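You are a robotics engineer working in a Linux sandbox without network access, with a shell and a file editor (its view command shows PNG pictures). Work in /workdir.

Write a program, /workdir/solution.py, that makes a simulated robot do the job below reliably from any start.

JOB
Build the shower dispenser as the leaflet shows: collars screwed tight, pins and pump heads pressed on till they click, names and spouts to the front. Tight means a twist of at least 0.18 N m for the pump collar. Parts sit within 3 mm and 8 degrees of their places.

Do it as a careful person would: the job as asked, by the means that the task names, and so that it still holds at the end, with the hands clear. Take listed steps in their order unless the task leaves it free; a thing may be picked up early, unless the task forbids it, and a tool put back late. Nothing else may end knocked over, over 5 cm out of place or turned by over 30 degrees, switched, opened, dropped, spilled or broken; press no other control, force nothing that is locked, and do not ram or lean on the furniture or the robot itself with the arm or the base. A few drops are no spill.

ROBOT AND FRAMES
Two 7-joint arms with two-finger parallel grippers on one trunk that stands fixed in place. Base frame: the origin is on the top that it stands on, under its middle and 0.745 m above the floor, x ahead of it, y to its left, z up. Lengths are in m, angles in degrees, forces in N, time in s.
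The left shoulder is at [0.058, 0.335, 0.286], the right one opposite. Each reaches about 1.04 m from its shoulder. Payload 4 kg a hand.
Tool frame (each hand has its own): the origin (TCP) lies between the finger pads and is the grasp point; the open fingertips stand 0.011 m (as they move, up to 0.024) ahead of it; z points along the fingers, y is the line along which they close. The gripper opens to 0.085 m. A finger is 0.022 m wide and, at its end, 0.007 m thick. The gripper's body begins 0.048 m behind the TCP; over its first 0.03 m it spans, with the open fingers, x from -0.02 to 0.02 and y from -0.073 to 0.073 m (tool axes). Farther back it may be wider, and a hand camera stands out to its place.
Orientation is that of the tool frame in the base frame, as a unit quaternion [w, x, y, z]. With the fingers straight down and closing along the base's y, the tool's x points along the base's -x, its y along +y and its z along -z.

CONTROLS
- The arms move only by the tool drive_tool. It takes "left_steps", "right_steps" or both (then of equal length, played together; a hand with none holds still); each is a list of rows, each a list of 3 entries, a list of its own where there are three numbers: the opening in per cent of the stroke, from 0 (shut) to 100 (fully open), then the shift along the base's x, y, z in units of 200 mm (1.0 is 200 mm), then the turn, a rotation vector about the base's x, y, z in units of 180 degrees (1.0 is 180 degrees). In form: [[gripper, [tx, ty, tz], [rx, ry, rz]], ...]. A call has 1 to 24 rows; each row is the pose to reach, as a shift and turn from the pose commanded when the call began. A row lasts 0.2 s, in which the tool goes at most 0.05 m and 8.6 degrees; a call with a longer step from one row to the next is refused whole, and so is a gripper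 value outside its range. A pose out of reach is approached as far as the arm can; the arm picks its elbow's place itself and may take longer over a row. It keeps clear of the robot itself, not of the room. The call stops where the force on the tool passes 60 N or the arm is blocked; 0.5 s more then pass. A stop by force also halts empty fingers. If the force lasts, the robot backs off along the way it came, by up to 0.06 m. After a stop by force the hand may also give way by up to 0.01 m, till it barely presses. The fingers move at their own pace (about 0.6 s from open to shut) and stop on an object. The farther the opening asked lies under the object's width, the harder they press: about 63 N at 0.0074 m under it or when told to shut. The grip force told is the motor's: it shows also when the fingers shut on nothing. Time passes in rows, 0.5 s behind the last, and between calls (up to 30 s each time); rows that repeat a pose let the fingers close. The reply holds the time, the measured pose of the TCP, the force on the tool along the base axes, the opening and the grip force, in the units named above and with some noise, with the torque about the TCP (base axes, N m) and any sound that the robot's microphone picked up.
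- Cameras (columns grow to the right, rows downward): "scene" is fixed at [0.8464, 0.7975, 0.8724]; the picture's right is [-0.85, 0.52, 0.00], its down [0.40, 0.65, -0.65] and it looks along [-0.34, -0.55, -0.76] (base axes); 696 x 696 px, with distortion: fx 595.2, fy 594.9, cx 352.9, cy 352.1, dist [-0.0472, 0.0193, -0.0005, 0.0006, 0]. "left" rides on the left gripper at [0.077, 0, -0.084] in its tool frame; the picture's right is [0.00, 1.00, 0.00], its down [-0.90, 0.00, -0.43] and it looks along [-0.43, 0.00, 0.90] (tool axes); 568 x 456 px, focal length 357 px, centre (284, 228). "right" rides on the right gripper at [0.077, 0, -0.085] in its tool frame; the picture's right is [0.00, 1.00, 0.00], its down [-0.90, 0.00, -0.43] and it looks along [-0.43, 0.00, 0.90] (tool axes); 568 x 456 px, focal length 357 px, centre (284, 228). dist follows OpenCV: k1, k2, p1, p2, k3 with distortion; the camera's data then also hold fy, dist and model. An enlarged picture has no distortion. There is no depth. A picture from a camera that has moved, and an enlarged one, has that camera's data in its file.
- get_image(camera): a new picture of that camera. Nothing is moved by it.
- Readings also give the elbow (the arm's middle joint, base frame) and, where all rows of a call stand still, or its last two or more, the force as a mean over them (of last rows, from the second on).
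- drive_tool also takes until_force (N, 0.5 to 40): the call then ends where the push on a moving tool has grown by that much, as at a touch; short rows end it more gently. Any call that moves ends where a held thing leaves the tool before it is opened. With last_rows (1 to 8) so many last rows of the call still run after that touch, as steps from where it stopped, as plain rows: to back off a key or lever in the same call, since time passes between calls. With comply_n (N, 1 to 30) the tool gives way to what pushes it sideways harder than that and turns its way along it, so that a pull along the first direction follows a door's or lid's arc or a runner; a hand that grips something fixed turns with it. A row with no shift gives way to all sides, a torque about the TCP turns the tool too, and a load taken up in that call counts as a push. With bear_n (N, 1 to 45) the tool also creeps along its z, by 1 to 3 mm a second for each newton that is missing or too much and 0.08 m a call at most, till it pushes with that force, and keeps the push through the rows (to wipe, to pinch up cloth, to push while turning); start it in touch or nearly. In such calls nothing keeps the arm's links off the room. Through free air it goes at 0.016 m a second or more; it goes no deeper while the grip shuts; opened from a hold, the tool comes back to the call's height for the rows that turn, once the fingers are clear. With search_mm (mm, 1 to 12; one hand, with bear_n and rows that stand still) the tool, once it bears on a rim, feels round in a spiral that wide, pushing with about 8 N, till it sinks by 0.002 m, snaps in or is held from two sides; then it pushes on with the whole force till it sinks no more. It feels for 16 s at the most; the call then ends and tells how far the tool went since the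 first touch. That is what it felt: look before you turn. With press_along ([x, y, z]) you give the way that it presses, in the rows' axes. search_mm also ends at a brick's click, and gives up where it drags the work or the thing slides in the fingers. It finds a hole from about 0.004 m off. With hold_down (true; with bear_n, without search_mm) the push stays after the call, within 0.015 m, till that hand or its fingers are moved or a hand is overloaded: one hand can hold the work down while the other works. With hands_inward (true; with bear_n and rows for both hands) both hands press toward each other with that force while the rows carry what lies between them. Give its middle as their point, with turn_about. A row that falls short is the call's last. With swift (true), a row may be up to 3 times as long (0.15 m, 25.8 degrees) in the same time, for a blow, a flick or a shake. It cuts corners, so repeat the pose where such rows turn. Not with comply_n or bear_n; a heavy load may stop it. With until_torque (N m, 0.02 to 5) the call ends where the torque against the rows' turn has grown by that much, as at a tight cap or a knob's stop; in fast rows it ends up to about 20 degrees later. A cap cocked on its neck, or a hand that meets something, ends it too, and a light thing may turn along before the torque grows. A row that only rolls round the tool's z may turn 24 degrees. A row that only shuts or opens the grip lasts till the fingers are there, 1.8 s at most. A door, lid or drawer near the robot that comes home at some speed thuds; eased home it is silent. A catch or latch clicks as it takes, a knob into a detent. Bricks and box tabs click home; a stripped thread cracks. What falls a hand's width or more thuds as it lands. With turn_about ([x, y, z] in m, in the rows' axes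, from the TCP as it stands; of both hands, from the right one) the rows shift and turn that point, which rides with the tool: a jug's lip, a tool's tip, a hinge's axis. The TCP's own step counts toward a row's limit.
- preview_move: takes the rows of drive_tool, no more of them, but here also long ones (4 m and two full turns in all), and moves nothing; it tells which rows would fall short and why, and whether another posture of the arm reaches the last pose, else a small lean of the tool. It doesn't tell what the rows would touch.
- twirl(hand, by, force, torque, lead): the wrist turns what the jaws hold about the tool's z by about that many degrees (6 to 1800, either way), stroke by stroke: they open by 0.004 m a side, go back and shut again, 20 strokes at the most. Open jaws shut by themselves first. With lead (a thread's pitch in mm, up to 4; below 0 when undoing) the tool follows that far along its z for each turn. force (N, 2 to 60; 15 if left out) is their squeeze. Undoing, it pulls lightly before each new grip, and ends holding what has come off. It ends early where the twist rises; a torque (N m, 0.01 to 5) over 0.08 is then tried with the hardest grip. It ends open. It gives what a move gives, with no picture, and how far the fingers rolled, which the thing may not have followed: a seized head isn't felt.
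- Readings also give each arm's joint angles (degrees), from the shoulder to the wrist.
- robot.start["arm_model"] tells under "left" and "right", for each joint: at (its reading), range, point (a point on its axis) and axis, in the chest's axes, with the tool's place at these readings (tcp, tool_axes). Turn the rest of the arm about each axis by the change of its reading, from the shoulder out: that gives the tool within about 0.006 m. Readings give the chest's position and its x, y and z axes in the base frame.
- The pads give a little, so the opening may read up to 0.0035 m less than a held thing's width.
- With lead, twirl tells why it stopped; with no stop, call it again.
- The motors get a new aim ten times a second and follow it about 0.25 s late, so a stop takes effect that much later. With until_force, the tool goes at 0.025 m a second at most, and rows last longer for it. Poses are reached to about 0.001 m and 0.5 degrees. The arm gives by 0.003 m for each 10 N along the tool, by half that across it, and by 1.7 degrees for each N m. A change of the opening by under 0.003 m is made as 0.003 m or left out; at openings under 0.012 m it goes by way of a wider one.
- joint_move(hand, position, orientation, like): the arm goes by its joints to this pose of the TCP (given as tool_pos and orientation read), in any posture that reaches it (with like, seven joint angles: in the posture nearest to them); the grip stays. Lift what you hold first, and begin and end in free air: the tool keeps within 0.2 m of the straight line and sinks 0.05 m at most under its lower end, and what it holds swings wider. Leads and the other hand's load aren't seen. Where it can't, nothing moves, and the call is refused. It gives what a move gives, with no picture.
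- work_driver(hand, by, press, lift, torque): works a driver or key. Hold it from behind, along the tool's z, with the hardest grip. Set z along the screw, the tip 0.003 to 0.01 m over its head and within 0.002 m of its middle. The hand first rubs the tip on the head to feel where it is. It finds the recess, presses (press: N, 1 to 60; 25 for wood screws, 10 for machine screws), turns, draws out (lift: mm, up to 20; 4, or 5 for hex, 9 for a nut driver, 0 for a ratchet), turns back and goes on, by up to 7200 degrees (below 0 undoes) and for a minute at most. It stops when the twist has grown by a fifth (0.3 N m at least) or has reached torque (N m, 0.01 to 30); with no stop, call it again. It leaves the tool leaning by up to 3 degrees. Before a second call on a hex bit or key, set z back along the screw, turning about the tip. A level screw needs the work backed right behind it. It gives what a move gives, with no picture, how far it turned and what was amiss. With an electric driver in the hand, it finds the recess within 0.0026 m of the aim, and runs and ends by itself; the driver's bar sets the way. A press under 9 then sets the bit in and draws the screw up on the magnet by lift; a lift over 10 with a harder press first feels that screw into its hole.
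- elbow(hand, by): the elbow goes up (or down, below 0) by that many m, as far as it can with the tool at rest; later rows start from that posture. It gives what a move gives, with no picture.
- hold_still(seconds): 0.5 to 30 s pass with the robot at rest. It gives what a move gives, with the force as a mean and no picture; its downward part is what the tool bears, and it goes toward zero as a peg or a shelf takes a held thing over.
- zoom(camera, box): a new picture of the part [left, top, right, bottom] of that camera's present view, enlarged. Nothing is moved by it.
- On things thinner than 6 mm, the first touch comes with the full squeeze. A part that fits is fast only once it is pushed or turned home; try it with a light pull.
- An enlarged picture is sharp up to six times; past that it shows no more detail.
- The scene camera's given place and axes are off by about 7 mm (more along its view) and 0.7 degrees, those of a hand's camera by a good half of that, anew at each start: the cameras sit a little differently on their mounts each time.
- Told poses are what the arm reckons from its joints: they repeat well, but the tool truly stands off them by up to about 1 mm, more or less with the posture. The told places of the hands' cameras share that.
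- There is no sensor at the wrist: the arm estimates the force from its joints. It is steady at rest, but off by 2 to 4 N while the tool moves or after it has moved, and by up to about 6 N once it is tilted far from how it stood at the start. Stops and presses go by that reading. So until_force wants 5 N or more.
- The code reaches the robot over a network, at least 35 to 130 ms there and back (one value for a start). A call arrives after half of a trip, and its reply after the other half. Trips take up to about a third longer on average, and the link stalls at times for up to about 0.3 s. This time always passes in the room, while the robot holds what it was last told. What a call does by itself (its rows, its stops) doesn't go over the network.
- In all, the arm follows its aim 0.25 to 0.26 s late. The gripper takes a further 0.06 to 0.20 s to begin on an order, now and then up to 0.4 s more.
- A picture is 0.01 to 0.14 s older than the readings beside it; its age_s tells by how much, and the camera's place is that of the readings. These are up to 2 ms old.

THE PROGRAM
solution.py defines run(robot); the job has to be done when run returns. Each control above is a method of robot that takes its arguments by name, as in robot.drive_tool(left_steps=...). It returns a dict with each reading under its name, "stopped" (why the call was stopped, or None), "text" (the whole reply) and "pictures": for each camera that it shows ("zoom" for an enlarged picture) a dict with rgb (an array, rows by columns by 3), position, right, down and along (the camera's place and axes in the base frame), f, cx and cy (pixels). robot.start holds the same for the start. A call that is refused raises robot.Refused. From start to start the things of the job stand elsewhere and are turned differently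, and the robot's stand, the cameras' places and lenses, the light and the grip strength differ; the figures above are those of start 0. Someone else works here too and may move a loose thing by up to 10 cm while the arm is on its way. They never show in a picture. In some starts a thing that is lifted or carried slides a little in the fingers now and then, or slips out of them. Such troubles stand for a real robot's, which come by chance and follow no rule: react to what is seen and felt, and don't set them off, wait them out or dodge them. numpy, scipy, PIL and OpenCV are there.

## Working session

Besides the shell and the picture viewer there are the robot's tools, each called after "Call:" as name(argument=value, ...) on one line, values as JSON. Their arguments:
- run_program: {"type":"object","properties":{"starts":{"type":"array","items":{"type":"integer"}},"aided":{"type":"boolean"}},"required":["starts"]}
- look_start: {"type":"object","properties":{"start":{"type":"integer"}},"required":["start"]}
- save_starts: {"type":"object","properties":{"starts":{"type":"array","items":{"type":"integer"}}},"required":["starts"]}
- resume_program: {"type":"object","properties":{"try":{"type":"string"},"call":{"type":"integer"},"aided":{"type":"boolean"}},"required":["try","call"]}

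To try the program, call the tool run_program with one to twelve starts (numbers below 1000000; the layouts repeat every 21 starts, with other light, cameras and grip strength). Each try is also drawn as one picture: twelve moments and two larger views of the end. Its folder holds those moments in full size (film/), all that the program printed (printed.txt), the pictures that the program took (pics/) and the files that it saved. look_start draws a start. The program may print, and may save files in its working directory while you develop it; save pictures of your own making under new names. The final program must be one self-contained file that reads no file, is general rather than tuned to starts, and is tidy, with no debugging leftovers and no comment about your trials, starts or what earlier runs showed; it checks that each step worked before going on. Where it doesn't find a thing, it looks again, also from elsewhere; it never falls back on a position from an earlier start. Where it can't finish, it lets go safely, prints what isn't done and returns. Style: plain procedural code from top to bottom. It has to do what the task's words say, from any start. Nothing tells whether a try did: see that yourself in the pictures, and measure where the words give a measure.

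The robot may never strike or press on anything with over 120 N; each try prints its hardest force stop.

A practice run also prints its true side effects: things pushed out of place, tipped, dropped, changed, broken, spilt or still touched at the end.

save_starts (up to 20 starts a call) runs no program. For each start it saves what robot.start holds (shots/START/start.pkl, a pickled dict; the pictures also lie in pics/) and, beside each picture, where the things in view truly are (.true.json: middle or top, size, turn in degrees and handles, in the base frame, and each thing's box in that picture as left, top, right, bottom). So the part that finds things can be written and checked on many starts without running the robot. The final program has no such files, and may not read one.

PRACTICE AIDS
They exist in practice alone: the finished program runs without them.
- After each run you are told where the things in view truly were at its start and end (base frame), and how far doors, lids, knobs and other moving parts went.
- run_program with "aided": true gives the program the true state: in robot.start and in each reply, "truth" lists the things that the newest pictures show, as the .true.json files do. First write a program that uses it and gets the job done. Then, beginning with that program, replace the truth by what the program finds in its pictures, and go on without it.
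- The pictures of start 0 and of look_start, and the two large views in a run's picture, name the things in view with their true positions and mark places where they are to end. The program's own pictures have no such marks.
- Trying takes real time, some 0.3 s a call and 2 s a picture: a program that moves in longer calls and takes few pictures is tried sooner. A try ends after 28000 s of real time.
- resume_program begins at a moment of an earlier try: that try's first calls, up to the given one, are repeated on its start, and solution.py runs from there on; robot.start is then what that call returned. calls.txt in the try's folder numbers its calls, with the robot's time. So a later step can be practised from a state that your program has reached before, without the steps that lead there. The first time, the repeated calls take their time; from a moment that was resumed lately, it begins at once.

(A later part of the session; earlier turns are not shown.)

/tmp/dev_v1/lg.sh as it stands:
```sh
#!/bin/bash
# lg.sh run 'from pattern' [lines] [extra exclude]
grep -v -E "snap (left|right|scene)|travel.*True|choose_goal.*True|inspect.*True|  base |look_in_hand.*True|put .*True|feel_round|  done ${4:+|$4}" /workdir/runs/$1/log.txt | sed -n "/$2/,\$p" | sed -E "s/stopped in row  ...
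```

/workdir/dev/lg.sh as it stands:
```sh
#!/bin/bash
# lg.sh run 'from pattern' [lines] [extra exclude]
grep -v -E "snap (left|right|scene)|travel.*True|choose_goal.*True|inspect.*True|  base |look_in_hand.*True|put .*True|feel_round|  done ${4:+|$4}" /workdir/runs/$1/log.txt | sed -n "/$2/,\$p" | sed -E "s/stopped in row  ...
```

Call:
run_program(starts=[76,77,78,79,80,81,82,83,84,85,86,87], aided=true)

```text
start 76: the program ran to its end; ended at 1769 s after 1078 calls; force stops 0; side effects: none; picture: runs/032_start76/film.png
truly, at the start (base frame, m): refill bottle middle [0.25, -0.104, 0.064], turned 45.0 degrees; name plate middle [0.337, -0.307, 0.027], turned 45.0 degrees; dosing pump middle [0.555, 0.202, 0.078], turned 45.0 degrees; refill bottle middle [0.044, -0.172, 0.022], turned -108.0 degrees; name plate middle [0.453, -0.191, 0.027], turned 45.0 degrees; dosing pump middle [0.613, 0.26, 0.078], turned 45.0 degrees; refill bottle middle [0.308, -0.046, 0.064], turned 45.0 degrees; name plate middle [0.395, -0.249, 0.027], turned 45.0 degrees; dosing pump middle [0.671, 0.317, 0.078], turned 45.0 degrees; locking bar middle [0.566, -0.057, 0.025], turned 45.0 degrees; drip trough middle [0.296, -0.154, 0.02], turned 45.0 degrees; drip grid middle [0.348, -0.206, 0.023], turned 45.0 degrees; pump collar middle [0.601, 0.156, 0.022], turned 45.0 degrees; pump head middle [0.653, 0.098, 0.021], turned -46.0 degrees; pump collar middle [0.659, 0.214, 0.022], turned 45.0 degrees; pump head middle [0.715, 0.158, 0.021], turned 45.0 degrees
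truly, at the end (base frame, m): refill bottle middle [0.412, 0.009, 0.07], turned 45.0 degrees; name plate middle [0.433, -0.013, 0.039], turned 45.0 degrees; dosing pump middle [0.5, 0.096, 0.09], turned 67.0 degrees; refill bottle middle [0.457, 0.053, 0.07], turned -45.0 degrees; name plate middle [0.478, 0.032, 0.039], turned 44.0 degrees; dosing pump middle [0.413, 0.009, 0.09], turned 16.0 degrees; refill bottle middle [0.5, 0.097, 0.07], turned 45.0 degrees; name plate middle [0.522, 0.075, 0.039], turned 45.0 degrees; dosing pump middle [0.458, 0.052, 0.09], turned -16.0 degrees; locking bar middle [0.457, 0.053, 0.104], turned 45.0 degrees; drip trough middle [0.499, 0.01, 0.026], turned 44.0 degrees; drip grid middle [0.5, 0.011, 0.032], turned 44.0 degrees; pump collar middle [0.5, 0.097, 0.117], turned 33.0 degrees; pump head middle [0.426, -0.004, 0.153], turned 45.0 degrees; pump collar middle [0.457, 0.053, 0.117], turned -4.0 degrees; pump head middle [0.47, 0.039, 0.153], turned 44.0 degrees
The dispenser is built.

start 77: the program ran to its end; ended at 1414 s after 935 calls; force stops 0; side effects: none; picture: runs/032_start77/film.png
truly, at the start (base frame, m): refill bottle middle [0.487, -0.253, 0.022], turned -13.0 degrees; name plate middle [0.655, -0.129, 0.027], turned 90.0 degrees; dosing pump middle [0.45, 0.385, 0.078], turned 90.0 degrees; refill bottle middle [0.329, -0.157, 0.022], turned -97.0 degrees; name plate middle [0.655, 0.035, 0.027], turned 90.0 degrees; dosing pump middle [0.45, 0.467, 0.078], turned 90.0 degrees; refill bottle middle [0.421, 0.046, 0.064], turned -143.0 degrees; name plate middle [0.655, -0.047, 0.027], turned 90.0 degrees; dosing pump middle [0.45, 0.549, 0.078], turned 90.0 degrees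; locking bar middle [0.64, 0.21, 0.025], turned 90.0 degrees; drip trough middle [0.518, -0.05, 0.02], turned 90.0 degrees; drip grid middle [0.592, -0.05, 0.023], turned 90.0 degrees; pump collar middle [0.502, 0.404, 0.022], turned 154.0 degrees; pump head middle [0.594, 0.385, 0.021], turned 90.0 degrees; pump collar middle [0.515, 0.467, 0.022], turned 90.0 degrees; pump head middle [0.594, 0.467, 0.021], turned 90.0 degrees
truly, at the end (base frame, m): refill bottle middle [0.485, 0.148, 0.07], turned 180.0 degrees; name plate middle [0.515, 0.147, 0.039], turned 90.0 degrees; dosing pump middle [0.485, 0.272, 0.09], turned 63.0 degrees; refill bottle middle [0.485, 0.21, 0.07], turned 0.0 degrees; name plate middle [0.515, 0.21, 0.039], turned 90.0 degrees; dosing pump middle [0.485, 0.21, 0.09], turned 90.0 degrees; refill bottle middle [0.485, 0.272, 0.07], turned -89.0 degrees; name plate middle [0.515, 0.272, 0.039], turned 90.0 degrees; dosing pump middle [0.485, 0.148, 0.09], turned 89.0 degrees; locking bar middle [0.485, 0.21, 0.104], turned 90.0 degrees; drip trough middle [0.545, 0.21, 0.026], turned 90.0 degrees; drip grid middle [0.545, 0.209, 0.032], turned 90.0 degrees; pump collar middle [0.485, 0.148, 0.117], turned 139.0 degrees; pump head middle [0.503, 0.272, 0.153], turned 90.0 degrees; pump collar middle [0.485, 0.272, 0.117], turned 50.0 degrees; pump head middle [0.503, 0.21, 0.153], turned 89.0 degrees
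The dispenser is built.

start 78: the program ran to its end; ended at 1326 s after 869 calls; force stops 0; side effects: none; picture: runs/032_start78/film.png
truly, at the start (base frame, m): refill bottle middle [0.431, -0.03, 0.064], turned -19.0 degrees; name plate middle [0.655, -0.129, 0.027], turned 90.0 degrees; dosing pump middle [0.45, 0.385, 0.078], turned 90.0 degrees; refill bottle middle [0.422, -0.148, 0.064], turned 161.0 degrees; name plate middle [0.655, 0.035, 0.027], turned 90.0 degrees; dosing pump middle [0.45, 0.467, 0.078], turned 90.0 degrees; refill bottle middle [0.45, 0.035, 0.064], turned 90.0 degrees; name plate middle [0.655, -0.047, 0.027], turned 90.0 degrees; dosing pump middle [0.45, 0.549, 0.078], turned 90.0 degrees; locking bar middle [0.64, 0.21, 0.025], turned 90.0 degrees; drip trough middle [0.518, -0.05, 0.02], turned 90.0 degrees; drip grid middle [0.599, -0.067, 0.023], turned -86.0 degrees; pump collar middle [0.529, 0.367, 0.022], turned 133.0 degrees; pump head middle [0.594, 0.385, 0.021], turned 90.0 degrees; pump collar middle [0.515, 0.467, 0.022], turned 90.0 degrees; pump head middle [0.594, 0.467, 0.021], turned 90.0 degrees
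truly, at the end (base frame, m): refill bottle middle [0.485, 0.147, 0.07], turned 0.0 degrees; name plate middle [0.515, 0.147, 0.039], turned 90.0 degrees; dosing pump middle [0.485, 0.271, 0.09], turned 59.0 degrees; refill bottle middle [0.485, 0.21, 0.07], turned 179.0 degrees; name plate middle [0.515, 0.21, 0.039], turned 90.0 degrees; dosing pump middle [0.485, 0.146, 0.09], turned 30.0 degrees; refill bottle middle [0.485, 0.271, 0.07], turned 90.0 degrees; name plate middle [0.515, 0.272, 0.039], turned 90.0 degrees; dosing pump middle [0.486, 0.21, 0.09], turned 32.0 degrees; locking bar middle [0.486, 0.209, 0.104], turned 90.0 degrees; drip trough middle [0.546, 0.208, 0.026], turned 90.0 degrees; drip grid middle [0.546, 0.208, 0.032], turned -90.0 degrees; pump collar middle [0.485, 0.147, 0.117], turned 92.0 degrees; pump head middle [0.504, 0.271, 0.153], turned 89.0 degrees; pump collar middle [0.485, 0.271, 0.117], turned 50.0 degrees; pump head middle [0.504, 0.209, 0.153], turned 89.0 degrees
The dispenser is built.

start 79: the program ran to its end; ended at 1233 s after 819 calls; force stops 0; side effects: none; picture: runs/032_start79/film.png
truly, at the start (base frame, m): name plate middle [0.337, -0.307, 0.027], turned 45.0 degrees; dosing pump middle [0.555, 0.202, 0.078], turned 45.0 degrees; refill bottle middle [0.148, -0.174, 0.064], turned 136.0 degrees; name plate middle [0.453, -0.191, 0.027], turned 45.0 degrees; dosing pump middle [0.613, 0.26, 0.078], turned 45.0 degrees; refill bottle middle [0.32, 0.013, 0.064], turned 146.0 degrees; name plate middle [0.395, -0.249, 0.027], turned 45.0 degrees; dosing pump middle [0.671, 0.317, 0.078], turned 45.0 degrees; locking bar middle [0.566, -0.057, 0.025], turned 45.0 degrees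; drip trough middle [0.296, -0.154, 0.02], turned 45.0 degrees; drip grid middle [0.348, -0.206, 0.023], turned 45.0 degrees; pump collar middle [0.601, 0.156, 0.022], turned 45.0 degrees; pump head middle [0.663, 0.116, 0.021], turned -122.0 degrees; pump collar middle [0.676, 0.206, 0.022], turned 141.0 degrees; pump head middle [0.715, 0.158, 0.021], turned 45.0 degrees; pump collar middle [0.717, 0.272, 0.022], turned 45.0 degrees
truly, at the end (base frame, m): refill bottle middle [0.413, 0.01, 0.07], turned 45.0 degrees; name plate middle [0.434, -0.012, 0.039], turned 45.0 degrees; dosing pump middle [0.5, 0.096, 0.09], turned 47.0 degrees; refill bottle middle [0.456, 0.053, 0.07], turned 135.0 degrees; name plate middle [0.478, 0.032, 0.039], turned 45.0 degrees; dosing pump middle [0.457, 0.053, 0.09], turned 19.0 degrees; refill bottle middle [0.5, 0.096, 0.07], turned 135.0 degrees; name plate middle [0.522, 0.076, 0.039], turned 45.0 degrees; dosing pump middle [0.413, 0.01, 0.09], turned -15.0 degrees; locking bar middle [0.457, 0.053, 0.104], turned 45.0 degrees; drip trough middle [0.499, 0.01, 0.026], turned 45.0 degrees; drip grid middle [0.499, 0.01, 0.032], turned 45.0 degrees; pump collar middle [0.413, 0.01, 0.117], turned -1.0 degrees; pump head middle [0.426, -0.003, 0.153], turned 46.0 degrees; pump collar middle [0.5, 0.096, 0.117], turned 125.0 degrees; pump head middle [0.513, 0.083, 0.154], turned 45.0 degrees
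The dispenser is built.

start 80: the program ran to its end; ended at 1508 s after 881 calls; force stops 0; side effects: none; picture: runs/032_start80/film.png
truly, at the start (base frame, m): refill bottle middle [0.45, -0.047, 0.064], turned 90.0 degrees; name plate middle [0.655, -0.129, 0.027], turned 90.0 degrees; dosing pump middle [0.45, 0.385, 0.078], turned 90.0 degrees; refill bottle middle [0.434, -0.16, 0.064], turned 161.0 degrees; name plate middle [0.655, 0.035, 0.027], turned 90.0 degrees; dosing pump middle [0.45, 0.467, 0.078], turned 90.0 degrees; refill bottle middle [0.45, 0.035, 0.064], turned 90.0 degrees; name plate middle [0.655, -0.047, 0.027], turned 90.0 degrees; dosing pump middle [0.45, 0.549, 0.078], turned 90.0 degrees; locking bar middle [0.64, 0.21, 0.025], turned 90.0 degrees; drip trough middle [0.532, -0.121, 0.02], turned 89.0 degrees; drip grid middle [0.592, -0.05, 0.023], turned 90.0 degrees; pump collar middle [0.515, 0.385, 0.022], turned 90.0 degrees; pump head middle [0.594, 0.385, 0.021], turned 90.0 degrees; pump collar middle [0.507, 0.453, 0.022], turned 1.0 degrees; pump head middle [0.594, 0.467, 0.021], turned 90.0 degrees
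truly, at the end (base frame, m): refill bottle middle [0.484, 0.147, 0.07], turned 90.0 degrees; name plate middle [0.514, 0.147, 0.039], turned 89.0 degrees; dosing pump middle [0.45, 0.385, 0.078], turned 90.0 degrees; refill bottle middle [0.484, 0.21, 0.07], turned -180.0 degrees; name plate middle [0.515, 0.21, 0.039], turned 89.0 degrees; dosing pump middle [0.45, 0.467, 0.078], turned 90.0 degrees; refill bottle middle [0.484, 0.271, 0.07], turned 90.0 degrees; name plate middle [0.514, 0.272, 0.039], turned 89.0 degrees; dosing pump middle [0.45, 0.549, 0.078], turned 90.0 degrees; locking bar middle [0.607, 0.208, 0.021], turned 90.0 degrees; drip trough middle [0.545, 0.209, 0.026], turned -90.0 degrees; drip grid middle [0.545, 0.208, 0.032], turned 90.0 degrees; pump collar middle [0.515, 0.385, 0.022], turned 90.0 degrees; pump head middle [0.542, -0.001, 0.021], turned 91.0 degrees; pump collar middle [0.507, 0.453, 0.022], turned 1.0 degrees; pump head middle [0.594, 0.467, 0.021], turned 90.0 degrees
Not done: locking bar, first pin, second pin, pump of the green bottle, pump of the orange bottle, pump of the blue bottle, collar of the green bottle, collar of the orange bottle, collar of the blue bottle, head of the green bottle, head of the orange bottle, head of the blue bottle

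start 81: the program ran to its end; ended at 1330 s after 857 calls; force stops 0; side effects: none; picture: runs/032_start81/film.png
truly, at the start (base frame, m): refill bottle middle [0.44, -0.122, 0.064], turned -81.0 degrees; name plate middle [0.655, -0.129, 0.027], turned 90.0 degrees; dosing pump middle [0.45, 0.385, 0.078], turned 90.0 degrees; refill bottle middle [0.613, -0.251, 0.022], turned -142.0 degrees; name plate middle [0.655, 0.035, 0.027], turned 90.0 degrees; dosing pump middle [0.45, 0.467, 0.078], turned 90.0 degrees; refill bottle middle [0.416, 0.155, 0.064], turned 166.0 degrees; name plate middle [0.655, -0.047, 0.027], turned 90.0 degrees; dosing pump middle [0.45, 0.549, 0.078], turned 90.0 degrees; locking bar middle [0.64, 0.21, 0.025], turned 90.0 degrees; drip trough middle [0.518, -0.05, 0.02], turned 90.0 degrees; drip grid middle [0.592, -0.05, 0.023], turned 90.0 degrees; pump collar middle [0.495, 0.392, 0.022], turned -96.0 degrees; pump head middle [0.61, 0.392, 0.021], turned 78.0 degrees; pump collar middle [0.515, 0.467, 0.022], turned 90.0 degrees; pump head middle [0.594, 0.467, 0.021], turned 90.0 degrees
truly, at the end (base frame, m): refill bottle middle [0.484, 0.149, 0.07], turned 0.0 degrees; name plate middle [0.515, 0.149, 0.039], turned 90.0 degrees; dosing pump middle [0.485, 0.272, 0.09], turned 58.0 degrees; refill bottle middle [0.484, 0.211, 0.07], turned 0.0 degrees; name plate middle [0.515, 0.211, 0.039], turned 90.0 degrees; dosing pump middle [0.484, 0.211, 0.09], turned 30.0 degrees; refill bottle middle [0.484, 0.272, 0.07], turned -90.0 degrees; name plate middle [0.515, 0.272, 0.039], turned 90.0 degrees; dosing pump middle [0.484, 0.149, 0.09], turned 14.0 degrees; locking bar middle [0.485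, 0.21, 0.104], turned 90.0 degrees; drip trough middle [0.544, 0.211, 0.026], turned 90.0 degrees; drip grid middle [0.544, 0.212, 0.032], turned 90.0 degrees; pump collar middle [0.484, 0.211, 0.117], turned -138.0 degrees; pump head middle [0.503, 0.272, 0.153], turned 90.0 degrees; pump collar middle [0.484, 0.272, 0.117], turned 49.0 degrees; pump head middle [0.503, 0.148, 0.153], turned 89.0 degrees
The dispenser is built.

start 82: the program ran to its end; ended at 1225 s after 841 calls; force stops 0; side effects: none; picture: runs/032_start82/film.png
truly, at the start (base frame, m): refill bottle middle [0.221, -0.055, 0.064], turned -30.0 degrees; name plate middle [0.301, -0.272, 0.027], turned 45.0 degrees; dosing pump middle [0.52, 0.237, 0.078], turned 45.0 degrees; refill bottle middle [0.127, -0.112, 0.064], turned 134.0 degrees; name plate middle [0.417, -0.156, 0.027], turned 45.0 degrees; dosing pump middle [0.578, 0.295, 0.078], turned 45.0 degrees; refill bottle middle [0.272, -0.011, 0.064], turned 45.0 degrees; name plate middle [0.359, -0.214, 0.027], turned 45.0 degrees; dosing pump middle [0.636, 0.353, 0.078], turned 45.0 degrees; locking bar middle [0.53, -0.021, 0.025], turned 45.0 degrees; drip trough middle [0.26, -0.119, 0.02], turned 45.0 degrees; drip grid middle [0.313, -0.171, 0.023], turned 45.0 degrees; pump collar middle [0.566, 0.191, 0.022], turned 45.0 degrees; pump head middle [0.621, 0.135, 0.021], turned 45.0 degrees; pump collar middle [0.616, 0.26, 0.022], turned 57.0 degrees; pump head middle [0.679, 0.193, 0.021], turned 45.0 degrees
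truly, at the end (base frame, m): refill bottle middle [0.377, 0.044, 0.07], turned -45.0 degrees; name plate middle [0.399, 0.024, 0.039], turned 45.0 degrees; dosing pump middle [0.42, 0.088, 0.09], turned 17.0 degrees; refill bottle middle [0.421, 0.088, 0.07], turned 135.0 degrees; name plate middle [0.442, 0.066, 0.039], turned 45.0 degrees; dosing pump middle [0.376, 0.044, 0.09], turned -22.0 degrees; refill bottle middle [0.464, 0.132, 0.07], turned 45.0 degrees; name plate middle [0.486, 0.11, 0.039], turned 45.0 degrees; dosing pump middle [0.465, 0.132, 0.09], turned 46.0 degrees; locking bar middle [0.422, 0.088, 0.104], turned 45.0 degrees; drip trough middle [0.464, 0.046, 0.026], turned 45.0 degrees; drip grid middle [0.464, 0.045, 0.032], turned 45.0 degrees; pump collar middle [0.377, 0.044, 0.117], turned -2.0 degrees; pump head middle [0.433, 0.075, 0.153], turned 44.0 degrees; pump collar middle [0.421, 0.088, 0.117], turned 15.0 degrees; pump head middle [0.478, 0.118, 0.153], turned 45.0 degrees
The dispenser is built.

start 83: the program ran to its end; ended at 1261 s after 869 calls; force stops 0; side effects: none; picture: runs/032_start83/film.png
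truly, at the start (base frame, m): refill bottle middle [0.194, -0.079, 0.064], turned -145.0 degrees; name plate middle [0.301, -0.272, 0.027], turned 45.0 degrees; dosing pump middle [0.52, 0.237, 0.078], turned 45.0 degrees; refill bottle middle [0.004, -0.101, 0.022], turned -116.0 degrees; name plate middle [0.417, -0.156, 0.027], turned 45.0 degrees; dosing pump middle [0.578, 0.295, 0.078], turned 45.0 degrees; refill bottle middle [0.272, -0.011, 0.064], turned 45.0 degrees; name plate middle [0.359, -0.214, 0.027], turned 45.0 degrees; dosing pump middle [0.636, 0.353, 0.078], turned 45.0 degrees; locking bar middle [0.53, -0.021, 0.025], turned 45.0 degrees; drip trough middle [0.26, -0.119, 0.02], turned 45.0 degrees; drip grid middle [0.313, -0.171, 0.023], turned 45.0 degrees; pump collar middle [0.572, 0.179, 0.022], turned -4.0 degrees; pump head middle [0.621, 0.135, 0.021], turned 45.0 degrees; pump collar middle [0.624, 0.249, 0.022], turned 45.0 degrees; pump head middle [0.661, 0.21, 0.021], turned 138.0 degrees
truly, at the end (base frame, m): refill bottle middle [0.376, 0.044, 0.07], turned -135.0 degrees; name plate middle [0.399, 0.023, 0.039], turned 45.0 degrees; dosing pump middle [0.464, 0.133, 0.09], turned 48.0 degrees; refill bottle middle [0.421, 0.088, 0.07], turned -135.0 degrees; name plate middle [0.443, 0.067, 0.039], turned 45.0 degrees; dosing pump middle [0.421, 0.089, 0.09], turned 44.0 degrees; refill bottle middle [0.464, 0.132, 0.07], turned 45.0 degrees; name plate middle [0.486, 0.11, 0.039], turned 45.0 degrees; dosing pump middle [0.376, 0.044, 0.09], turned 18.0 degrees; locking bar middle [0.421, 0.088, 0.104], turned 45.0 degrees; drip trough middle [0.464, 0.045, 0.026], turned 45.0 degrees; drip grid middle [0.464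, 0.045, 0.032], turned 45.0 degrees; pump collar middle [0.464, 0.132, 0.117], turned -15.0 degrees; pump head middle [0.389, 0.031, 0.153], turned 45.0 degrees; pump collar middle [0.421, 0.088, 0.117], turned -3.0 degrees; pump head middle [0.434, 0.076, 0.153], turned 45.0 degrees
The dispenser is built.

start 84: the program ran to its end; ended at 1661 s after 1058 calls; force stops 0; side effects: none; picture: runs/032_start84/film.png
truly, at the start (base frame, m): refill bottle middle [0.4, 0.018, 0.064], turned 21.0 degrees; name plate middle [0.605, -0.079, 0.027], turned 90.0 degrees; dosing pump middle [0.4, 0.435, 0.078], turned 90.0 degrees; refill bottle middle [0.427, -0.202, 0.022], turned -21.0 degrees; name plate middle [0.605, 0.085, 0.027], turned 90.0 degrees; dosing pump middle [0.4, 0.517, 0.078], turned 90.0 degrees; refill bottle middle [0.4, 0.085, 0.064], turned 90.0 degrees; name plate middle [0.605, 0.003, 0.027], turned 90.0 degrees; dosing pump middle [0.4, 0.599, 0.078], turned 90.0 degrees; locking bar middle [0.59, 0.26, 0.025], turned 90.0 degrees; drip trough middle [0.468, 0.0, 0.02], turned 90.0 degrees; drip grid middle [0.572, -0.016, 0.023], turned -90.0 degrees; pump collar middle [0.482, 0.44, 0.022], turned -175.0 degrees; pump head middle [0.544, 0.435, 0.021], turned 90.0 degrees; pump collar middle [0.465, 0.517, 0.022], turned 90.0 degrees; pump head middle [0.544, 0.517, 0.021], turned 90.0 degrees
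truly, at the end (base frame, m): refill bottle middle [0.435, 0.197, 0.07], turned 0.0 degrees; name plate middle [0.465, 0.198, 0.039], turned 90.0 degrees; dosing pump middle [0.434, 0.321, 0.09], turned 86.0 degrees; refill bottle middle [0.435, 0.26, 0.07], turned -180.0 degrees; name plate middle [0.465, 0.26, 0.039], turned 90.0 degrees; dosing pump middle [0.435, 0.196, 0.09], turned -25.0 degrees; refill bottle middle [0.435, 0.321, 0.07], turned 90.0 degrees; name plate middle [0.465, 0.322, 0.039], turned 90.0 degrees; dosing pump middle [0.435, 0.26, 0.09], turned 31.0 degrees; locking bar middle [0.435, 0.259, 0.104], turned 90.0 degrees; drip trough middle [0.495, 0.259, 0.026], turned 90.0 degrees; drip grid middle [0.494, 0.259, 0.032], turned -90.0 degrees; pump collar middle [0.435, 0.26, 0.117], turned 141.0 degrees; pump head middle [0.454, 0.196, 0.153], turned 88.0 degrees; pump collar middle [0.435, 0.321, 0.117], turned 45.0 degrees; pump head middle [0.453, 0.26, 0.153], turned 90.0 degrees
The dispenser is built.

start 85: the simulator could not run this start; take another

start 86: the program ran to its end; ended at 1454 s after 960 calls; force stops 0; side effects: none; picture: runs/032_start86/film.png
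truly, at the start (base frame, m): refill bottle middle [0.214, -0.069, 0.064], turned 45.0 degrees; name plate middle [0.301, -0.272, 0.027], turned 45.0 degrees; dosing pump middle [0.52, 0.237, 0.078], turned 45.0 degrees; refill bottle middle [0.107, -0.228, 0.022], turned 156.0 degrees; name plate middle [0.417, -0.156, 0.027], turned 45.0 degrees; dosing pump middle [0.578, 0.295, 0.078], turned 45.0 degrees; refill bottle middle [0.353, 0.118, 0.064], turned 52.0 degrees; name plate middle [0.359, -0.214, 0.027], turned 45.0 degrees; dosing pump middle [0.636, 0.353, 0.078], turned 45.0 degrees; locking bar middle [0.53, -0.021, 0.025], turned 45.0 degrees; drip trough middle [0.26, -0.119, 0.02], turned 45.0 degrees; drip grid middle [0.313, -0.171, 0.023], turned 45.0 degrees; pump collar middle [0.566, 0.191, 0.022], turned 45.0 degrees; pump head middle [0.621, 0.135, 0.021], turned 45.0 degrees; pump collar middle [0.641, 0.242, 0.022], turned 129.0 degrees; pump head middle [0.679, 0.193, 0.021], turned 45.0 degrees
truly, at the end (base frame, m): refill bottle middle [0.376, 0.045, 0.07], turned 45.0 degrees; name plate middle [0.398, 0.023, 0.039], turned 45.0 degrees; dosing pump middle [0.42, 0.09, 0.09], turned 18.0 degrees; refill bottle middle [0.42, 0.089, 0.07], turned 45.0 degrees; name plate middle [0.441, 0.068, 0.039], turned 45.0 degrees; dosing pump middle [0.376, 0.044, 0.09], turned -14.0 degrees; refill bottle middle [0.464, 0.133, 0.07], turned -46.0 degrees; name plate middle [0.486, 0.111, 0.039], turned 45.0 degrees; dosing pump middle [0.464, 0.132, 0.09], turned 59.0 degrees; locking bar middle [0.421, 0.089, 0.104], turned 45.0 degrees; drip trough middle [0.463, 0.046, 0.026], turned 45.0 degrees; drip grid middle [0.463, 0.046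, 0.032], turned 45.0 degrees; pump collar middle [0.376, 0.045, 0.117], turned -1.0 degrees; pump head middle [0.477, 0.119, 0.154], turned 44.0 degrees; pump collar middle [0.464, 0.133, 0.117], turned 117.0 degrees; pump head middle [0.433, 0.077, 0.153], turned 45.0 degrees
The dispenser is built.

start 87: the program ran to its end; ended at 1222 s after 798 calls; force stops 0; side effects: none; picture: runs/032_start87/film.png
truly, at the start (base frame, m): refill bottle middle [0.45, -0.047, 0.064], turned 90.0 degrees; name plate middle [0.655, -0.129, 0.027], turned 90.0 degrees; dosing pump middle [0.45, 0.385, 0.078], turned 90.0 degrees; refill bottle middle [0.501, -0.254, 0.022], turned -61.0 degrees; name plate middle [0.655, 0.035, 0.027], turned 90.0 degrees; dosing pump middle [0.45, 0.467, 0.078], turned 90.0 degrees; refill bottle middle [0.45, 0.035, 0.064], turned 90.0 degrees; name plate middle [0.655, -0.047, 0.027], turned 90.0 degrees; dosing pump middle [0.45, 0.549, 0.078], turned 90.0 degrees; locking bar middle [0.64, 0.21, 0.025], turned 90.0 degrees; drip trough middle [0.512, -0.032, 0.02], turned 90.0 degrees; drip grid middle [0.588, -0.07, 0.023], turned 101.0 degrees; pump collar middle [0.498, 0.402, 0.022], turned -164.0 degrees; pump head middle [0.587, 0.39, 0.021], turned -93.0 degrees; pump collar middle [0.515, 0.467, 0.022], turned 90.0 degrees; pump head middle [0.594, 0.467, 0.021], turned 90.0 degrees
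truly, at the end (base frame, m): refill bottle middle [0.485, 0.147, 0.07], turned 90.0 degrees; name plate middle [0.515, 0.147, 0.039], turned 90.0 degrees; dosing pump middle [0.486, 0.272, 0.09], turned 65.0 degrees; refill bottle middle [0.485, 0.211, 0.07], turned 0.0 degrees; name plate middle [0.515, 0.21, 0.039], turned 90.0 degrees; dosing pump middle [0.486, 0.211, 0.09], turned 29.0 degrees; refill bottle middle [0.486, 0.272, 0.07], turned 180.0 degrees; name plate middle [0.516, 0.272, 0.039], turned 90.0 degrees; dosing pump middle [0.486, 0.147, 0.09], turned 1.0 degrees; locking bar middle [0.486, 0.21, 0.104], turned 90.0 degrees; drip trough middle [0.546, 0.209, 0.026], turned 90.0 degrees; drip grid middle [0.545, 0.209, 0.032], turned 90.0 degrees; pump collar middle [0.486, 0.272, 0.117], turned 150.0 degrees; pump head middle [0.505, 0.272, 0.153], turned 90.0 degrees; pump collar middle [0.485, 0.211, 0.117], turned 44.0 degrees; pump head middle [0.504, 0.147, 0.153], turned 90.0 degrees
The dispenser is built.
```

```bash
cd /workdir; python dev/sm.py 032; dev/lg.sh 032_start80 '===== locking bar' 110
```

```text
032_start76 notake:drip_trough@145 feel:green_plate feel:blue_plate SLIP:second_pin@515 feel:head_green feel:head_orange
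032_start77 notake:drip_trough@140 feel:head_green
032_start78 notake:drip_grid@96 gone:drip_grid@108 feel:green_plate feel:collar_orange feel:head_green
032_start79 feel:head_blue
032_start80 SLIP:drip_trough@175 gone:drip_grid@230 SLIP:green_plate@303 feel:green_plate SLIP:locking_bar@697 gone:locking_bar@724 room:locking_bar@839 room:locking_bar@876 FAILED:locking_bar
032_start81 feel:orange_plate
032_start82 feel:green_plate
032_start83 notake:drip_grid@107 gone:drip_grid@119 feel:collar_blue
032_start84 feel:drip_trough feel:collar_green gone:collar_blue@882
032_start86 feel:drip_trough gone:orange_bottle@296 SLIP:orange_bottle@351
032_start87 feel:drip_trough feel:green_plate feel:collar_blue feel:head_blue
 681 1054.8 ===== locking bar
 681 1054.8 plan locking bar ('left', '4.0', 52.0, 'W[ 156.7 1.1 32.4 -179.9 0.1 -90. ]', 'W[ 0. -0. 111.3 -180. 0. -90. ]', '0.0', False)
 687 1061.8 inspected 0.92 way0 W[155.5 0.5 10. -0. -0.1 0. ]
 688 1061.8 plan locking bar ('left', '4.0', 52.0, 'W[ 155.4 0.5 32.3 -179.9 -0. -90. ]', 'W[ 0. -0. 111.3 -180. 0. -90. ]', '0.0', False)
 691 1065.4 last look 0.88 0.66 (0.52, 0.08)
 695 1070.5 take locking bar leg -> True
 697 1073.0 ## joint_move {'stopped': 'stopped (left hand): LEFT} [0.3, 0.5, -0.7] 0.02 0.0
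 697 1073.0 MOVED joint_move locking bar [155. 2. 78.] -> [123. -1. 9.] tilt 0 19 yaw 90.0 90.0 in tool [ -1. -10. 96.] dist 116
 697 1073.0 travel left W[ -0.1 -0. 162.6 -180. 0. -90. ] locking bar -> False
 697 1073.0 put locking bar leg -> False
 702 1080.4 TRUTH unknown locking bar [123. -1. 9.] 90.0 19 off 99
 703 1080.4 recognise locking bar scene [610.59 209.02 25. ] 30 -> (0.57,way1,W[119.1 0.7 0. 0.1 -0.1 -0.3]) cpu2.1
 704 1080.4 recognise locking bar scene [720.59 -67.39 25. ] 30 -> (0.00,None,None) cpu3.2
 705 1080.4 recognise locking bar scene [716.47 61.92 13. ] 30 -> (0.00,None,None) cpu3.1
 706 1080.4 recognise locking bar scene [716.47 155.43 13. ] 30 -> (0.00,None,None) cpu3.0
 707 1080.4 recognise_anyhow locking bar scene [607.84 211.1 16.69] -> (0.64,way-1,W[ 127.2 -5.4 12.3 -175.9 19. 0.2]) cpu9.8
 708 1080.4 recognise_anyhow locking bar scene [712.35 155.43 3. ] -> (0.72,way-1,W[ 248. -109.1 8. 5.9 76.2 -173.7]) cpu7.0
 709 1080.4 recognise_anyhow locking bar scene [714.29 63.15 4.35] -> (0.60,way-1,W[ 226.9 -165.7 24.1 74.6 -17.2 -85. ]) cpu6.2
 709 1080.4 seek locking bar scene arr(36, 3) 0.72 True -> True cpu40.0
 709 1080.4 find locking bar -> True cpu40.1
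 709 1080.4 plan locking bar None
 713 1130.0 look_from [729.33 100.22 20.67] 220 0 locking bar -> left
 715 1131.1 inspected 0.27 way-1 W[ 245.8 -108.8 8.5 19.7 79.8 -159.9]
 719 1134.3 recognise locking bar left [729.33 100.22 20.67] 12 -> (0.00,None,None)
 719 1134.3 recognise locking bar left [729.33 100.22 20.67] 12 -> (0.00,None,None)
 719 1134.3 examined 0.13 0.13 way-1 W[ 244.2 -117.3 -6. -0.4 83. 179.6]
 722 1136.9 recognise locking bar left [712.84 79.6 3. ] 30 -> (0.00,None,None) cpu2.7
 723 1136.9 recognise_anyhow locking bar left [712.84 79.6 3. ] -> (0.59,way-1,W[ 240.3 -170.8 -18.5 1.6 79.3 -178.4]) cpu5.9
 724 1136.9 recognise_anyhow locking bar left [712.84 156.63 3. ] -> (0.64,way-1,W[236.1 -89.5 -40.8 61.4 -67.8 -63.3]) cpu5.8
 724 1136.9 seek locking bar left arr(15, 3) 0.72 True -> False cpu15.8
 724 1136.9 inspect locking bar left -> False cpu17.6
 730 1159.6 recognise locking bar scene [610.59 209.02 25. ] 30 -> (0.56,way1,W[119. 1. 0. 0.1 -0.1 -0.3]) cpu1.8
 731 1159.6 recognise locking bar scene [720.59 -67.39 25. ] 30 -> (0.00,None,None) cpu2.2
 732 1159.6 recognise locking bar scene [716.47 144.37 13. ] 30 -> (0.00,None,None) cpu2.5
 733 1159.6 recognise locking bar scene [716.47 42.61 13. ] 30 -> (0.00,None,None) cpu2.8
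 734 1159.6 recognise_anyhow locking bar scene [607.84 211.1 16.69] -> (0.64,way-1,W[ 127.2 -5.4 12.2 -175.8 19. 0.2]) cpu6.8
 735 1159.6 recognise_anyhow locking bar scene [712.35 152.61 3. ] -> (0.78,way-1,W[ 248. -114.5 7.9 5.1 76.2 -174.5]) cpu6.9
 736 1159.6 recognise_anyhow locking bar scene [714.28 43.72 4.34] -> (0.60,way-1,W[ 227. -156. 24.6 74.6 -16.4 -85.3]) cpu4.7
 736 1159.6 seek locking bar scene arr(36, 3) 0.72 True -> False cpu33.0
 737 1159.6 recognise locking bar scene [594.86 188.67 120.01] 30 -> (0.00,None,None) cpu1.2
 738 1159.6 recognise locking bar scene [553.74 95.16 120.21] 30 -> (0.00,None,None) cpu1.0
 739 1159.6 recognise_anyhow locking bar scene [574.91 206.96 19.16] -> (0.64,way-1,W[127.6 -5. 12.8 179.5 18.9 0.2]) cpu8.6
 740 1159.6 recognise_anyhow locking bar scene [378.37 195.26 4.31] -> (0.35,way-1,W[-101. -71. 1.4 75.2 13.2 -95.6]) cpu3.5
 741 1159.6 recognise_anyhow locking bar scene [495.47 199.54 115.52] -> (0.50,way-1,W[ -40.4 39.4 94.5 -179.7 64.7 -179.5]) cpu8.8
 741 1159.6 seek locking bar scene arr(6, 3) 0.72 True -> False cpu26.4
 742 1159.6 recognise_anyhow locking bar scene [214.64 555.51 3. ] -> (0.59,way-1,W[-245.9 360.6 -1.6 121. -7.3 84.8]) cpu6.0
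 743 1159.6 recognise_anyhow locking bar scene [217.25 637.65 3.72] -> (0.54,way-1,W[-241.3 378.4 -0.6 60.6 -8. -102.1]) cpu6.4
 744 1159.6 recognise_anyhow locking bar scene [ 710.13 -292.48 4.33] -> (0.61,way-1,W[ 245.6 -428.6 15.2 103.7 -15.3 87.7]) cpu5.8
 744 1159.6 seek locking bar scene arr(36, 3) 0.72 True -> False cpu21.0
 745 1244.1 look_from [596.2 206.5 12. ] 380 0 -> left
 748 1245.2 recognise locking bar left [610.59 209.02 25. ] 30 -> (0.74,way0,W[123.4 -0.2 10. 0.1 -0.1 0. ]) cpu1.3
 749 1245.2 recognise locking bar left [610.59 265.43 25. ] 30 -> (0.53,way0,W[123.8 62.2 10.1 0.1 -0.1 0.1]) cpu1.3
 750 1245.2 recognise locking bar left [610.59 152.61 25. ] 30 -> (0.40,way1,W[123.1 -66.4 -0.1 0.1 -0.1 0.1]) cpu1.2
 751 1245.2 recognise_anyhow locking bar left [606.47 204.9 15. ] -> (0.85,way-1,W[ 124.1 -1.5 10.4 -179.2 -10.2 -0.1]) cpu6.6
 751 1245.2 seek locking bar left arr(22, 3) 0.72 True -> True cpu12.8
 751 1245.2 find locking bar -> True cpu93.4
 751 1245.2 plan locking bar ('left', '6.6', 46.0, 'W[ 121. -1.8 27.4 -169.8 0.8 -90. ]', 'W[ 0. -0. 112.3 -180. 0. -90. ]', '0.0', False)
 756 1264.6 inspected 0.81 way-1 W[123.5 -0.6 7.1 -1. -16.2 0.1]
 760 1268.0 recognise locking bar left [608.73 207.68 19.43] 12 -> (0.68,way1,W[124. 1.7 0.3 0.1 -0.1 -0. ]) cpu1.0
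 760 1268.0 recognise locking bar left [608.73 207.68 19.43] 12 -> (0.60,way1,W[122.7 2.8 0.2 0.1 -0.1 0. ])
 760 1268.0 examined 0.86 0.86 way-1 W[123.6 -1.4 6.6 -0.4 -19.6 0.1]
 762 1271.4 plan locking bar None cpu2.0
 766 1279.1 look_from [606.74 207.76 21.4 ] 220 0 locking bar -> left
 768 1280.2 inspected 0.63 way-1 W[125.3 -2.8 6. 1.2 -12.4 -0.6]
 772 1283.7 recognise locking bar left [606.74 207.76 21.4 ] 12 -> (0.57,way0,W[123.1 -1.6 10. 0.1 -0.1 -0.4])
 772 1283.7 recognise locking bar left [606.74 207.76 21.4 ] 12 -> (0.60,way0,W[121.8 -1.8 10. 0.1 -0.1 -0.5])
 772 1283.7 recognise_anyhow locking bar left [606.74 207.76 21.4 ] -> (0.74,way-1,W[123.5 -2. 10.2 179.7 12.3 179.9]) cpu7.4
 772 1283.7 recognise locking bar left [607.9 208.08 18.08] 12 -> (0.58,way0,W[122.4 -1.8 10. 0.1 -0.1 -0. ])
 772 1283.7 recognise_anyhow locking bar left [606.74 207.76 21.4 ] -> (0.77,way-1,W[ 123.7 -1.6 9.9 180. 11.8 -180. ]) cpu7.7
 772 1283.7 examined 0.54 0.64 way-1 W[ 123.2 -1.1 9.1 -179.9 10.8 -179.9]
 775 1303.6 recognise locking bar left [610.87 211.88 25. ] 30 -> (0.53,way0,W[123.7 -1.5 10. 0.1 -0.1 0.1]) cpu1.5
 776 1303.6 recognise_anyhow locking bar left [608.34 210.25 16.52] -> (0.74,way-1,W[ 123.5 -1.9 10.1 -179.7 -12.1 -0.1]) cpu7.3
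 777 1303.6 recognise_anyhow locking bar left [608.31 269.08 16.41] -> (0.74,way-1,W[123.5 -2. 10. 179.7 12.3 180. ]) cpu7.8
 778 1303.6 recognise_anyhow locking bar left [607.8 141.89 14.7 ] -> (0.74,way-1,W[ 123.4 -2.1 9.9 -179.8 -12.4 -0. ]) cpu7.1
 778 1303.6 seek locking bar left arr(15, 3) 0.72 True -> False cpu26.2
 779 1303.6 plan locking bar ('left', '8.3', 46.0, 'W[ 119.8 -41.5 27.3 -169.2 -0.1 -89.9]', 'W[ 0. -40.5 113.5 -180. 0. -90. ]', '0.0', False)
 785 1337.4 inspected 0.82 way-1 W[ 123.4 -1.2 7.2 1. 16.1 -180. ]
 789 1340.8 recognise locking bar left [607.9 208.08 18.08] 12 -> (0.77,way0,W[120.7 -1.4 10. 0.1 -0.1 -0.4]) cpu1.0
 789 1340.8 recognise locking bar left [607.9 208.08 18.08] 12 -> (0.74,way0,W[122.5 -1.4 10.1 0.1 -0.1 -0.1])
 789 1340.8 examined 0.86 0.86 way-1 W[ 123.7 -1.4 6.6 0.1 19.7 -180. ]
 791 1344.1 plan locking bar None cpu2.0
 795 1352.3 look_from [606.79 207.77 21.39] 220 3 locking bar -> left
 797 1353.4 inspected 0.70 way-1 W[ 123.6 -3. 4. -1.4 4.9 -180. ]
 801 1356.8 recognise locking bar left [606.79 207.77 21.39] 12 -> (0.75,way0,W[122.8 -1.6 10. 0.1 -0.1 0.1])
 801 1356.8 recognise locking bar left [606.79 207.77 21.39] 12 -> (0.68,way0,W[123. -1.1 10.1 0.1 -0. -0.1])
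 801 1356.8 recognise_anyhow locking bar left [606.79 207.77 21.39] -> (0.78,way-1,W[ 123.1 -3.5 10.2 178.4 4.4 -179.9]) cpu8.2
 801 1356.8 recognise locking bar left [607.5 207.44 18.91] 12 -> (0.72,way0,W[123.4 -1.6 10. 0.1 -0.1 -0.3])
 801 1356.8 recognise_anyhow locking bar left [606.79 207.77 21.39] -> (0.78,way-1,W[122.9 -0.4 11.8 178.4 -9.1 1.8]) cpu8.1
 801 1356.8 recognise locking bar left [607.35 209.4 20.63] 12 -> (0.68,way0,W[123.1 -1.9 10.1 0.1 -0.1 -0. ])
 801 1356.8 examined 0.72 0.83 way-1 W[122.5 0.3 11.6 178. -13.5 1.6]
 803 1379.2 plan locking bar ('left', '6.9', 46.0, 'W[ 119.5 -37.2 28.7 -166.4 -1.9 -88.9]', 'W[ 0. -38. 111.3 -180. 0. -90. ]', '0.0', False)
 809 1386.8 inspected 0.81 way-1 W[124. -0.5 6. -0.1 -17.9 0. ]
 813 1390.1 recognise locking bar left [607.35 209.4 20.63] 12 -> (0.77,way0,W[122. -1. 10. 0.1 -0.1 -0. ]) cpu1.0
 813 1390.1 recognise locking bar left [607.35 209.4 20.63] 12 -> (0.62,way1,W[123.3 -1.5 0.3 0. -0.1 -0.1])
 813 1390.1 examined 0.86 0.86 way-1 W[123.9 -1.3 6.9 0.1 -19.3 0. ]
 815 1393.3 plan locking bar None cpu2.1
 815 1393.3 plan head green bottle ('left', '2.7', 42.0, 'W[ 90.8 176. 27.9 -179.9 -0. -30.2]', 'W[ 39.4 -210.2 27.2 -179.9 -0. -30. ]', '0.0', True)
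 821 1403.0 inspected 0.95 way0 W[ 90.8 176. 0.3 0.1 -0.1 -0. ]
 822 1403.0 plan head green bottle ('left', '2.5', 42.0, 'W[ 90.8 176. 27.9 -179.9 -0. -30. ]', 'W[ 39.4 -210.2 27.2 -179.9 -0. -30. ]', '0.0', True)
 825 1406.8 last look 0.94 1.0 (0.36, 0.29)
 829 1412.5 take head green bottle leg -> True
 836 1421.5 short 0.26
 839 1424.5 make_room locking bar -> True cpu1.4
 839 1424.5 plan locking bar None cpu1.5
 843 1433.2 look_from [606.98 207.9 21.68] 220 0 locking bar -> left
 845 1434.3 inspected 0.74 way-1 W[124.1 -2.3 5.8 -0.4 -17. 0.3]
 849 1437.7 recognise locking bar left [606.98 207.9 21.68] 12 -> (0.67,way1,W[122.5 -5.4 -0.1 0.1 -0.1 0. ]) cpu1.1
 849 1437.7 recognise locking bar left [606.98 207.9 21.68] 12 -> (0.52,way0,W[121.6 -0.4 10.1 0.1 -0.1 -0.3]) cpu1.0
 849 1437.7 recognise_anyhow locking bar left [606.98 207.9 21.68] -> (0.74,way-1,W[ 123.1 -7.8 7.8 -179.5 -4.9 -0. ]) cpu7.4
 849 1437.7 recognise_anyhow locking bar left [606.98 207.9 21.68] -> (0.75,way-1,W[123.6 -1.8 10. 179.8 12.1 179.9]) cpu8.0
```

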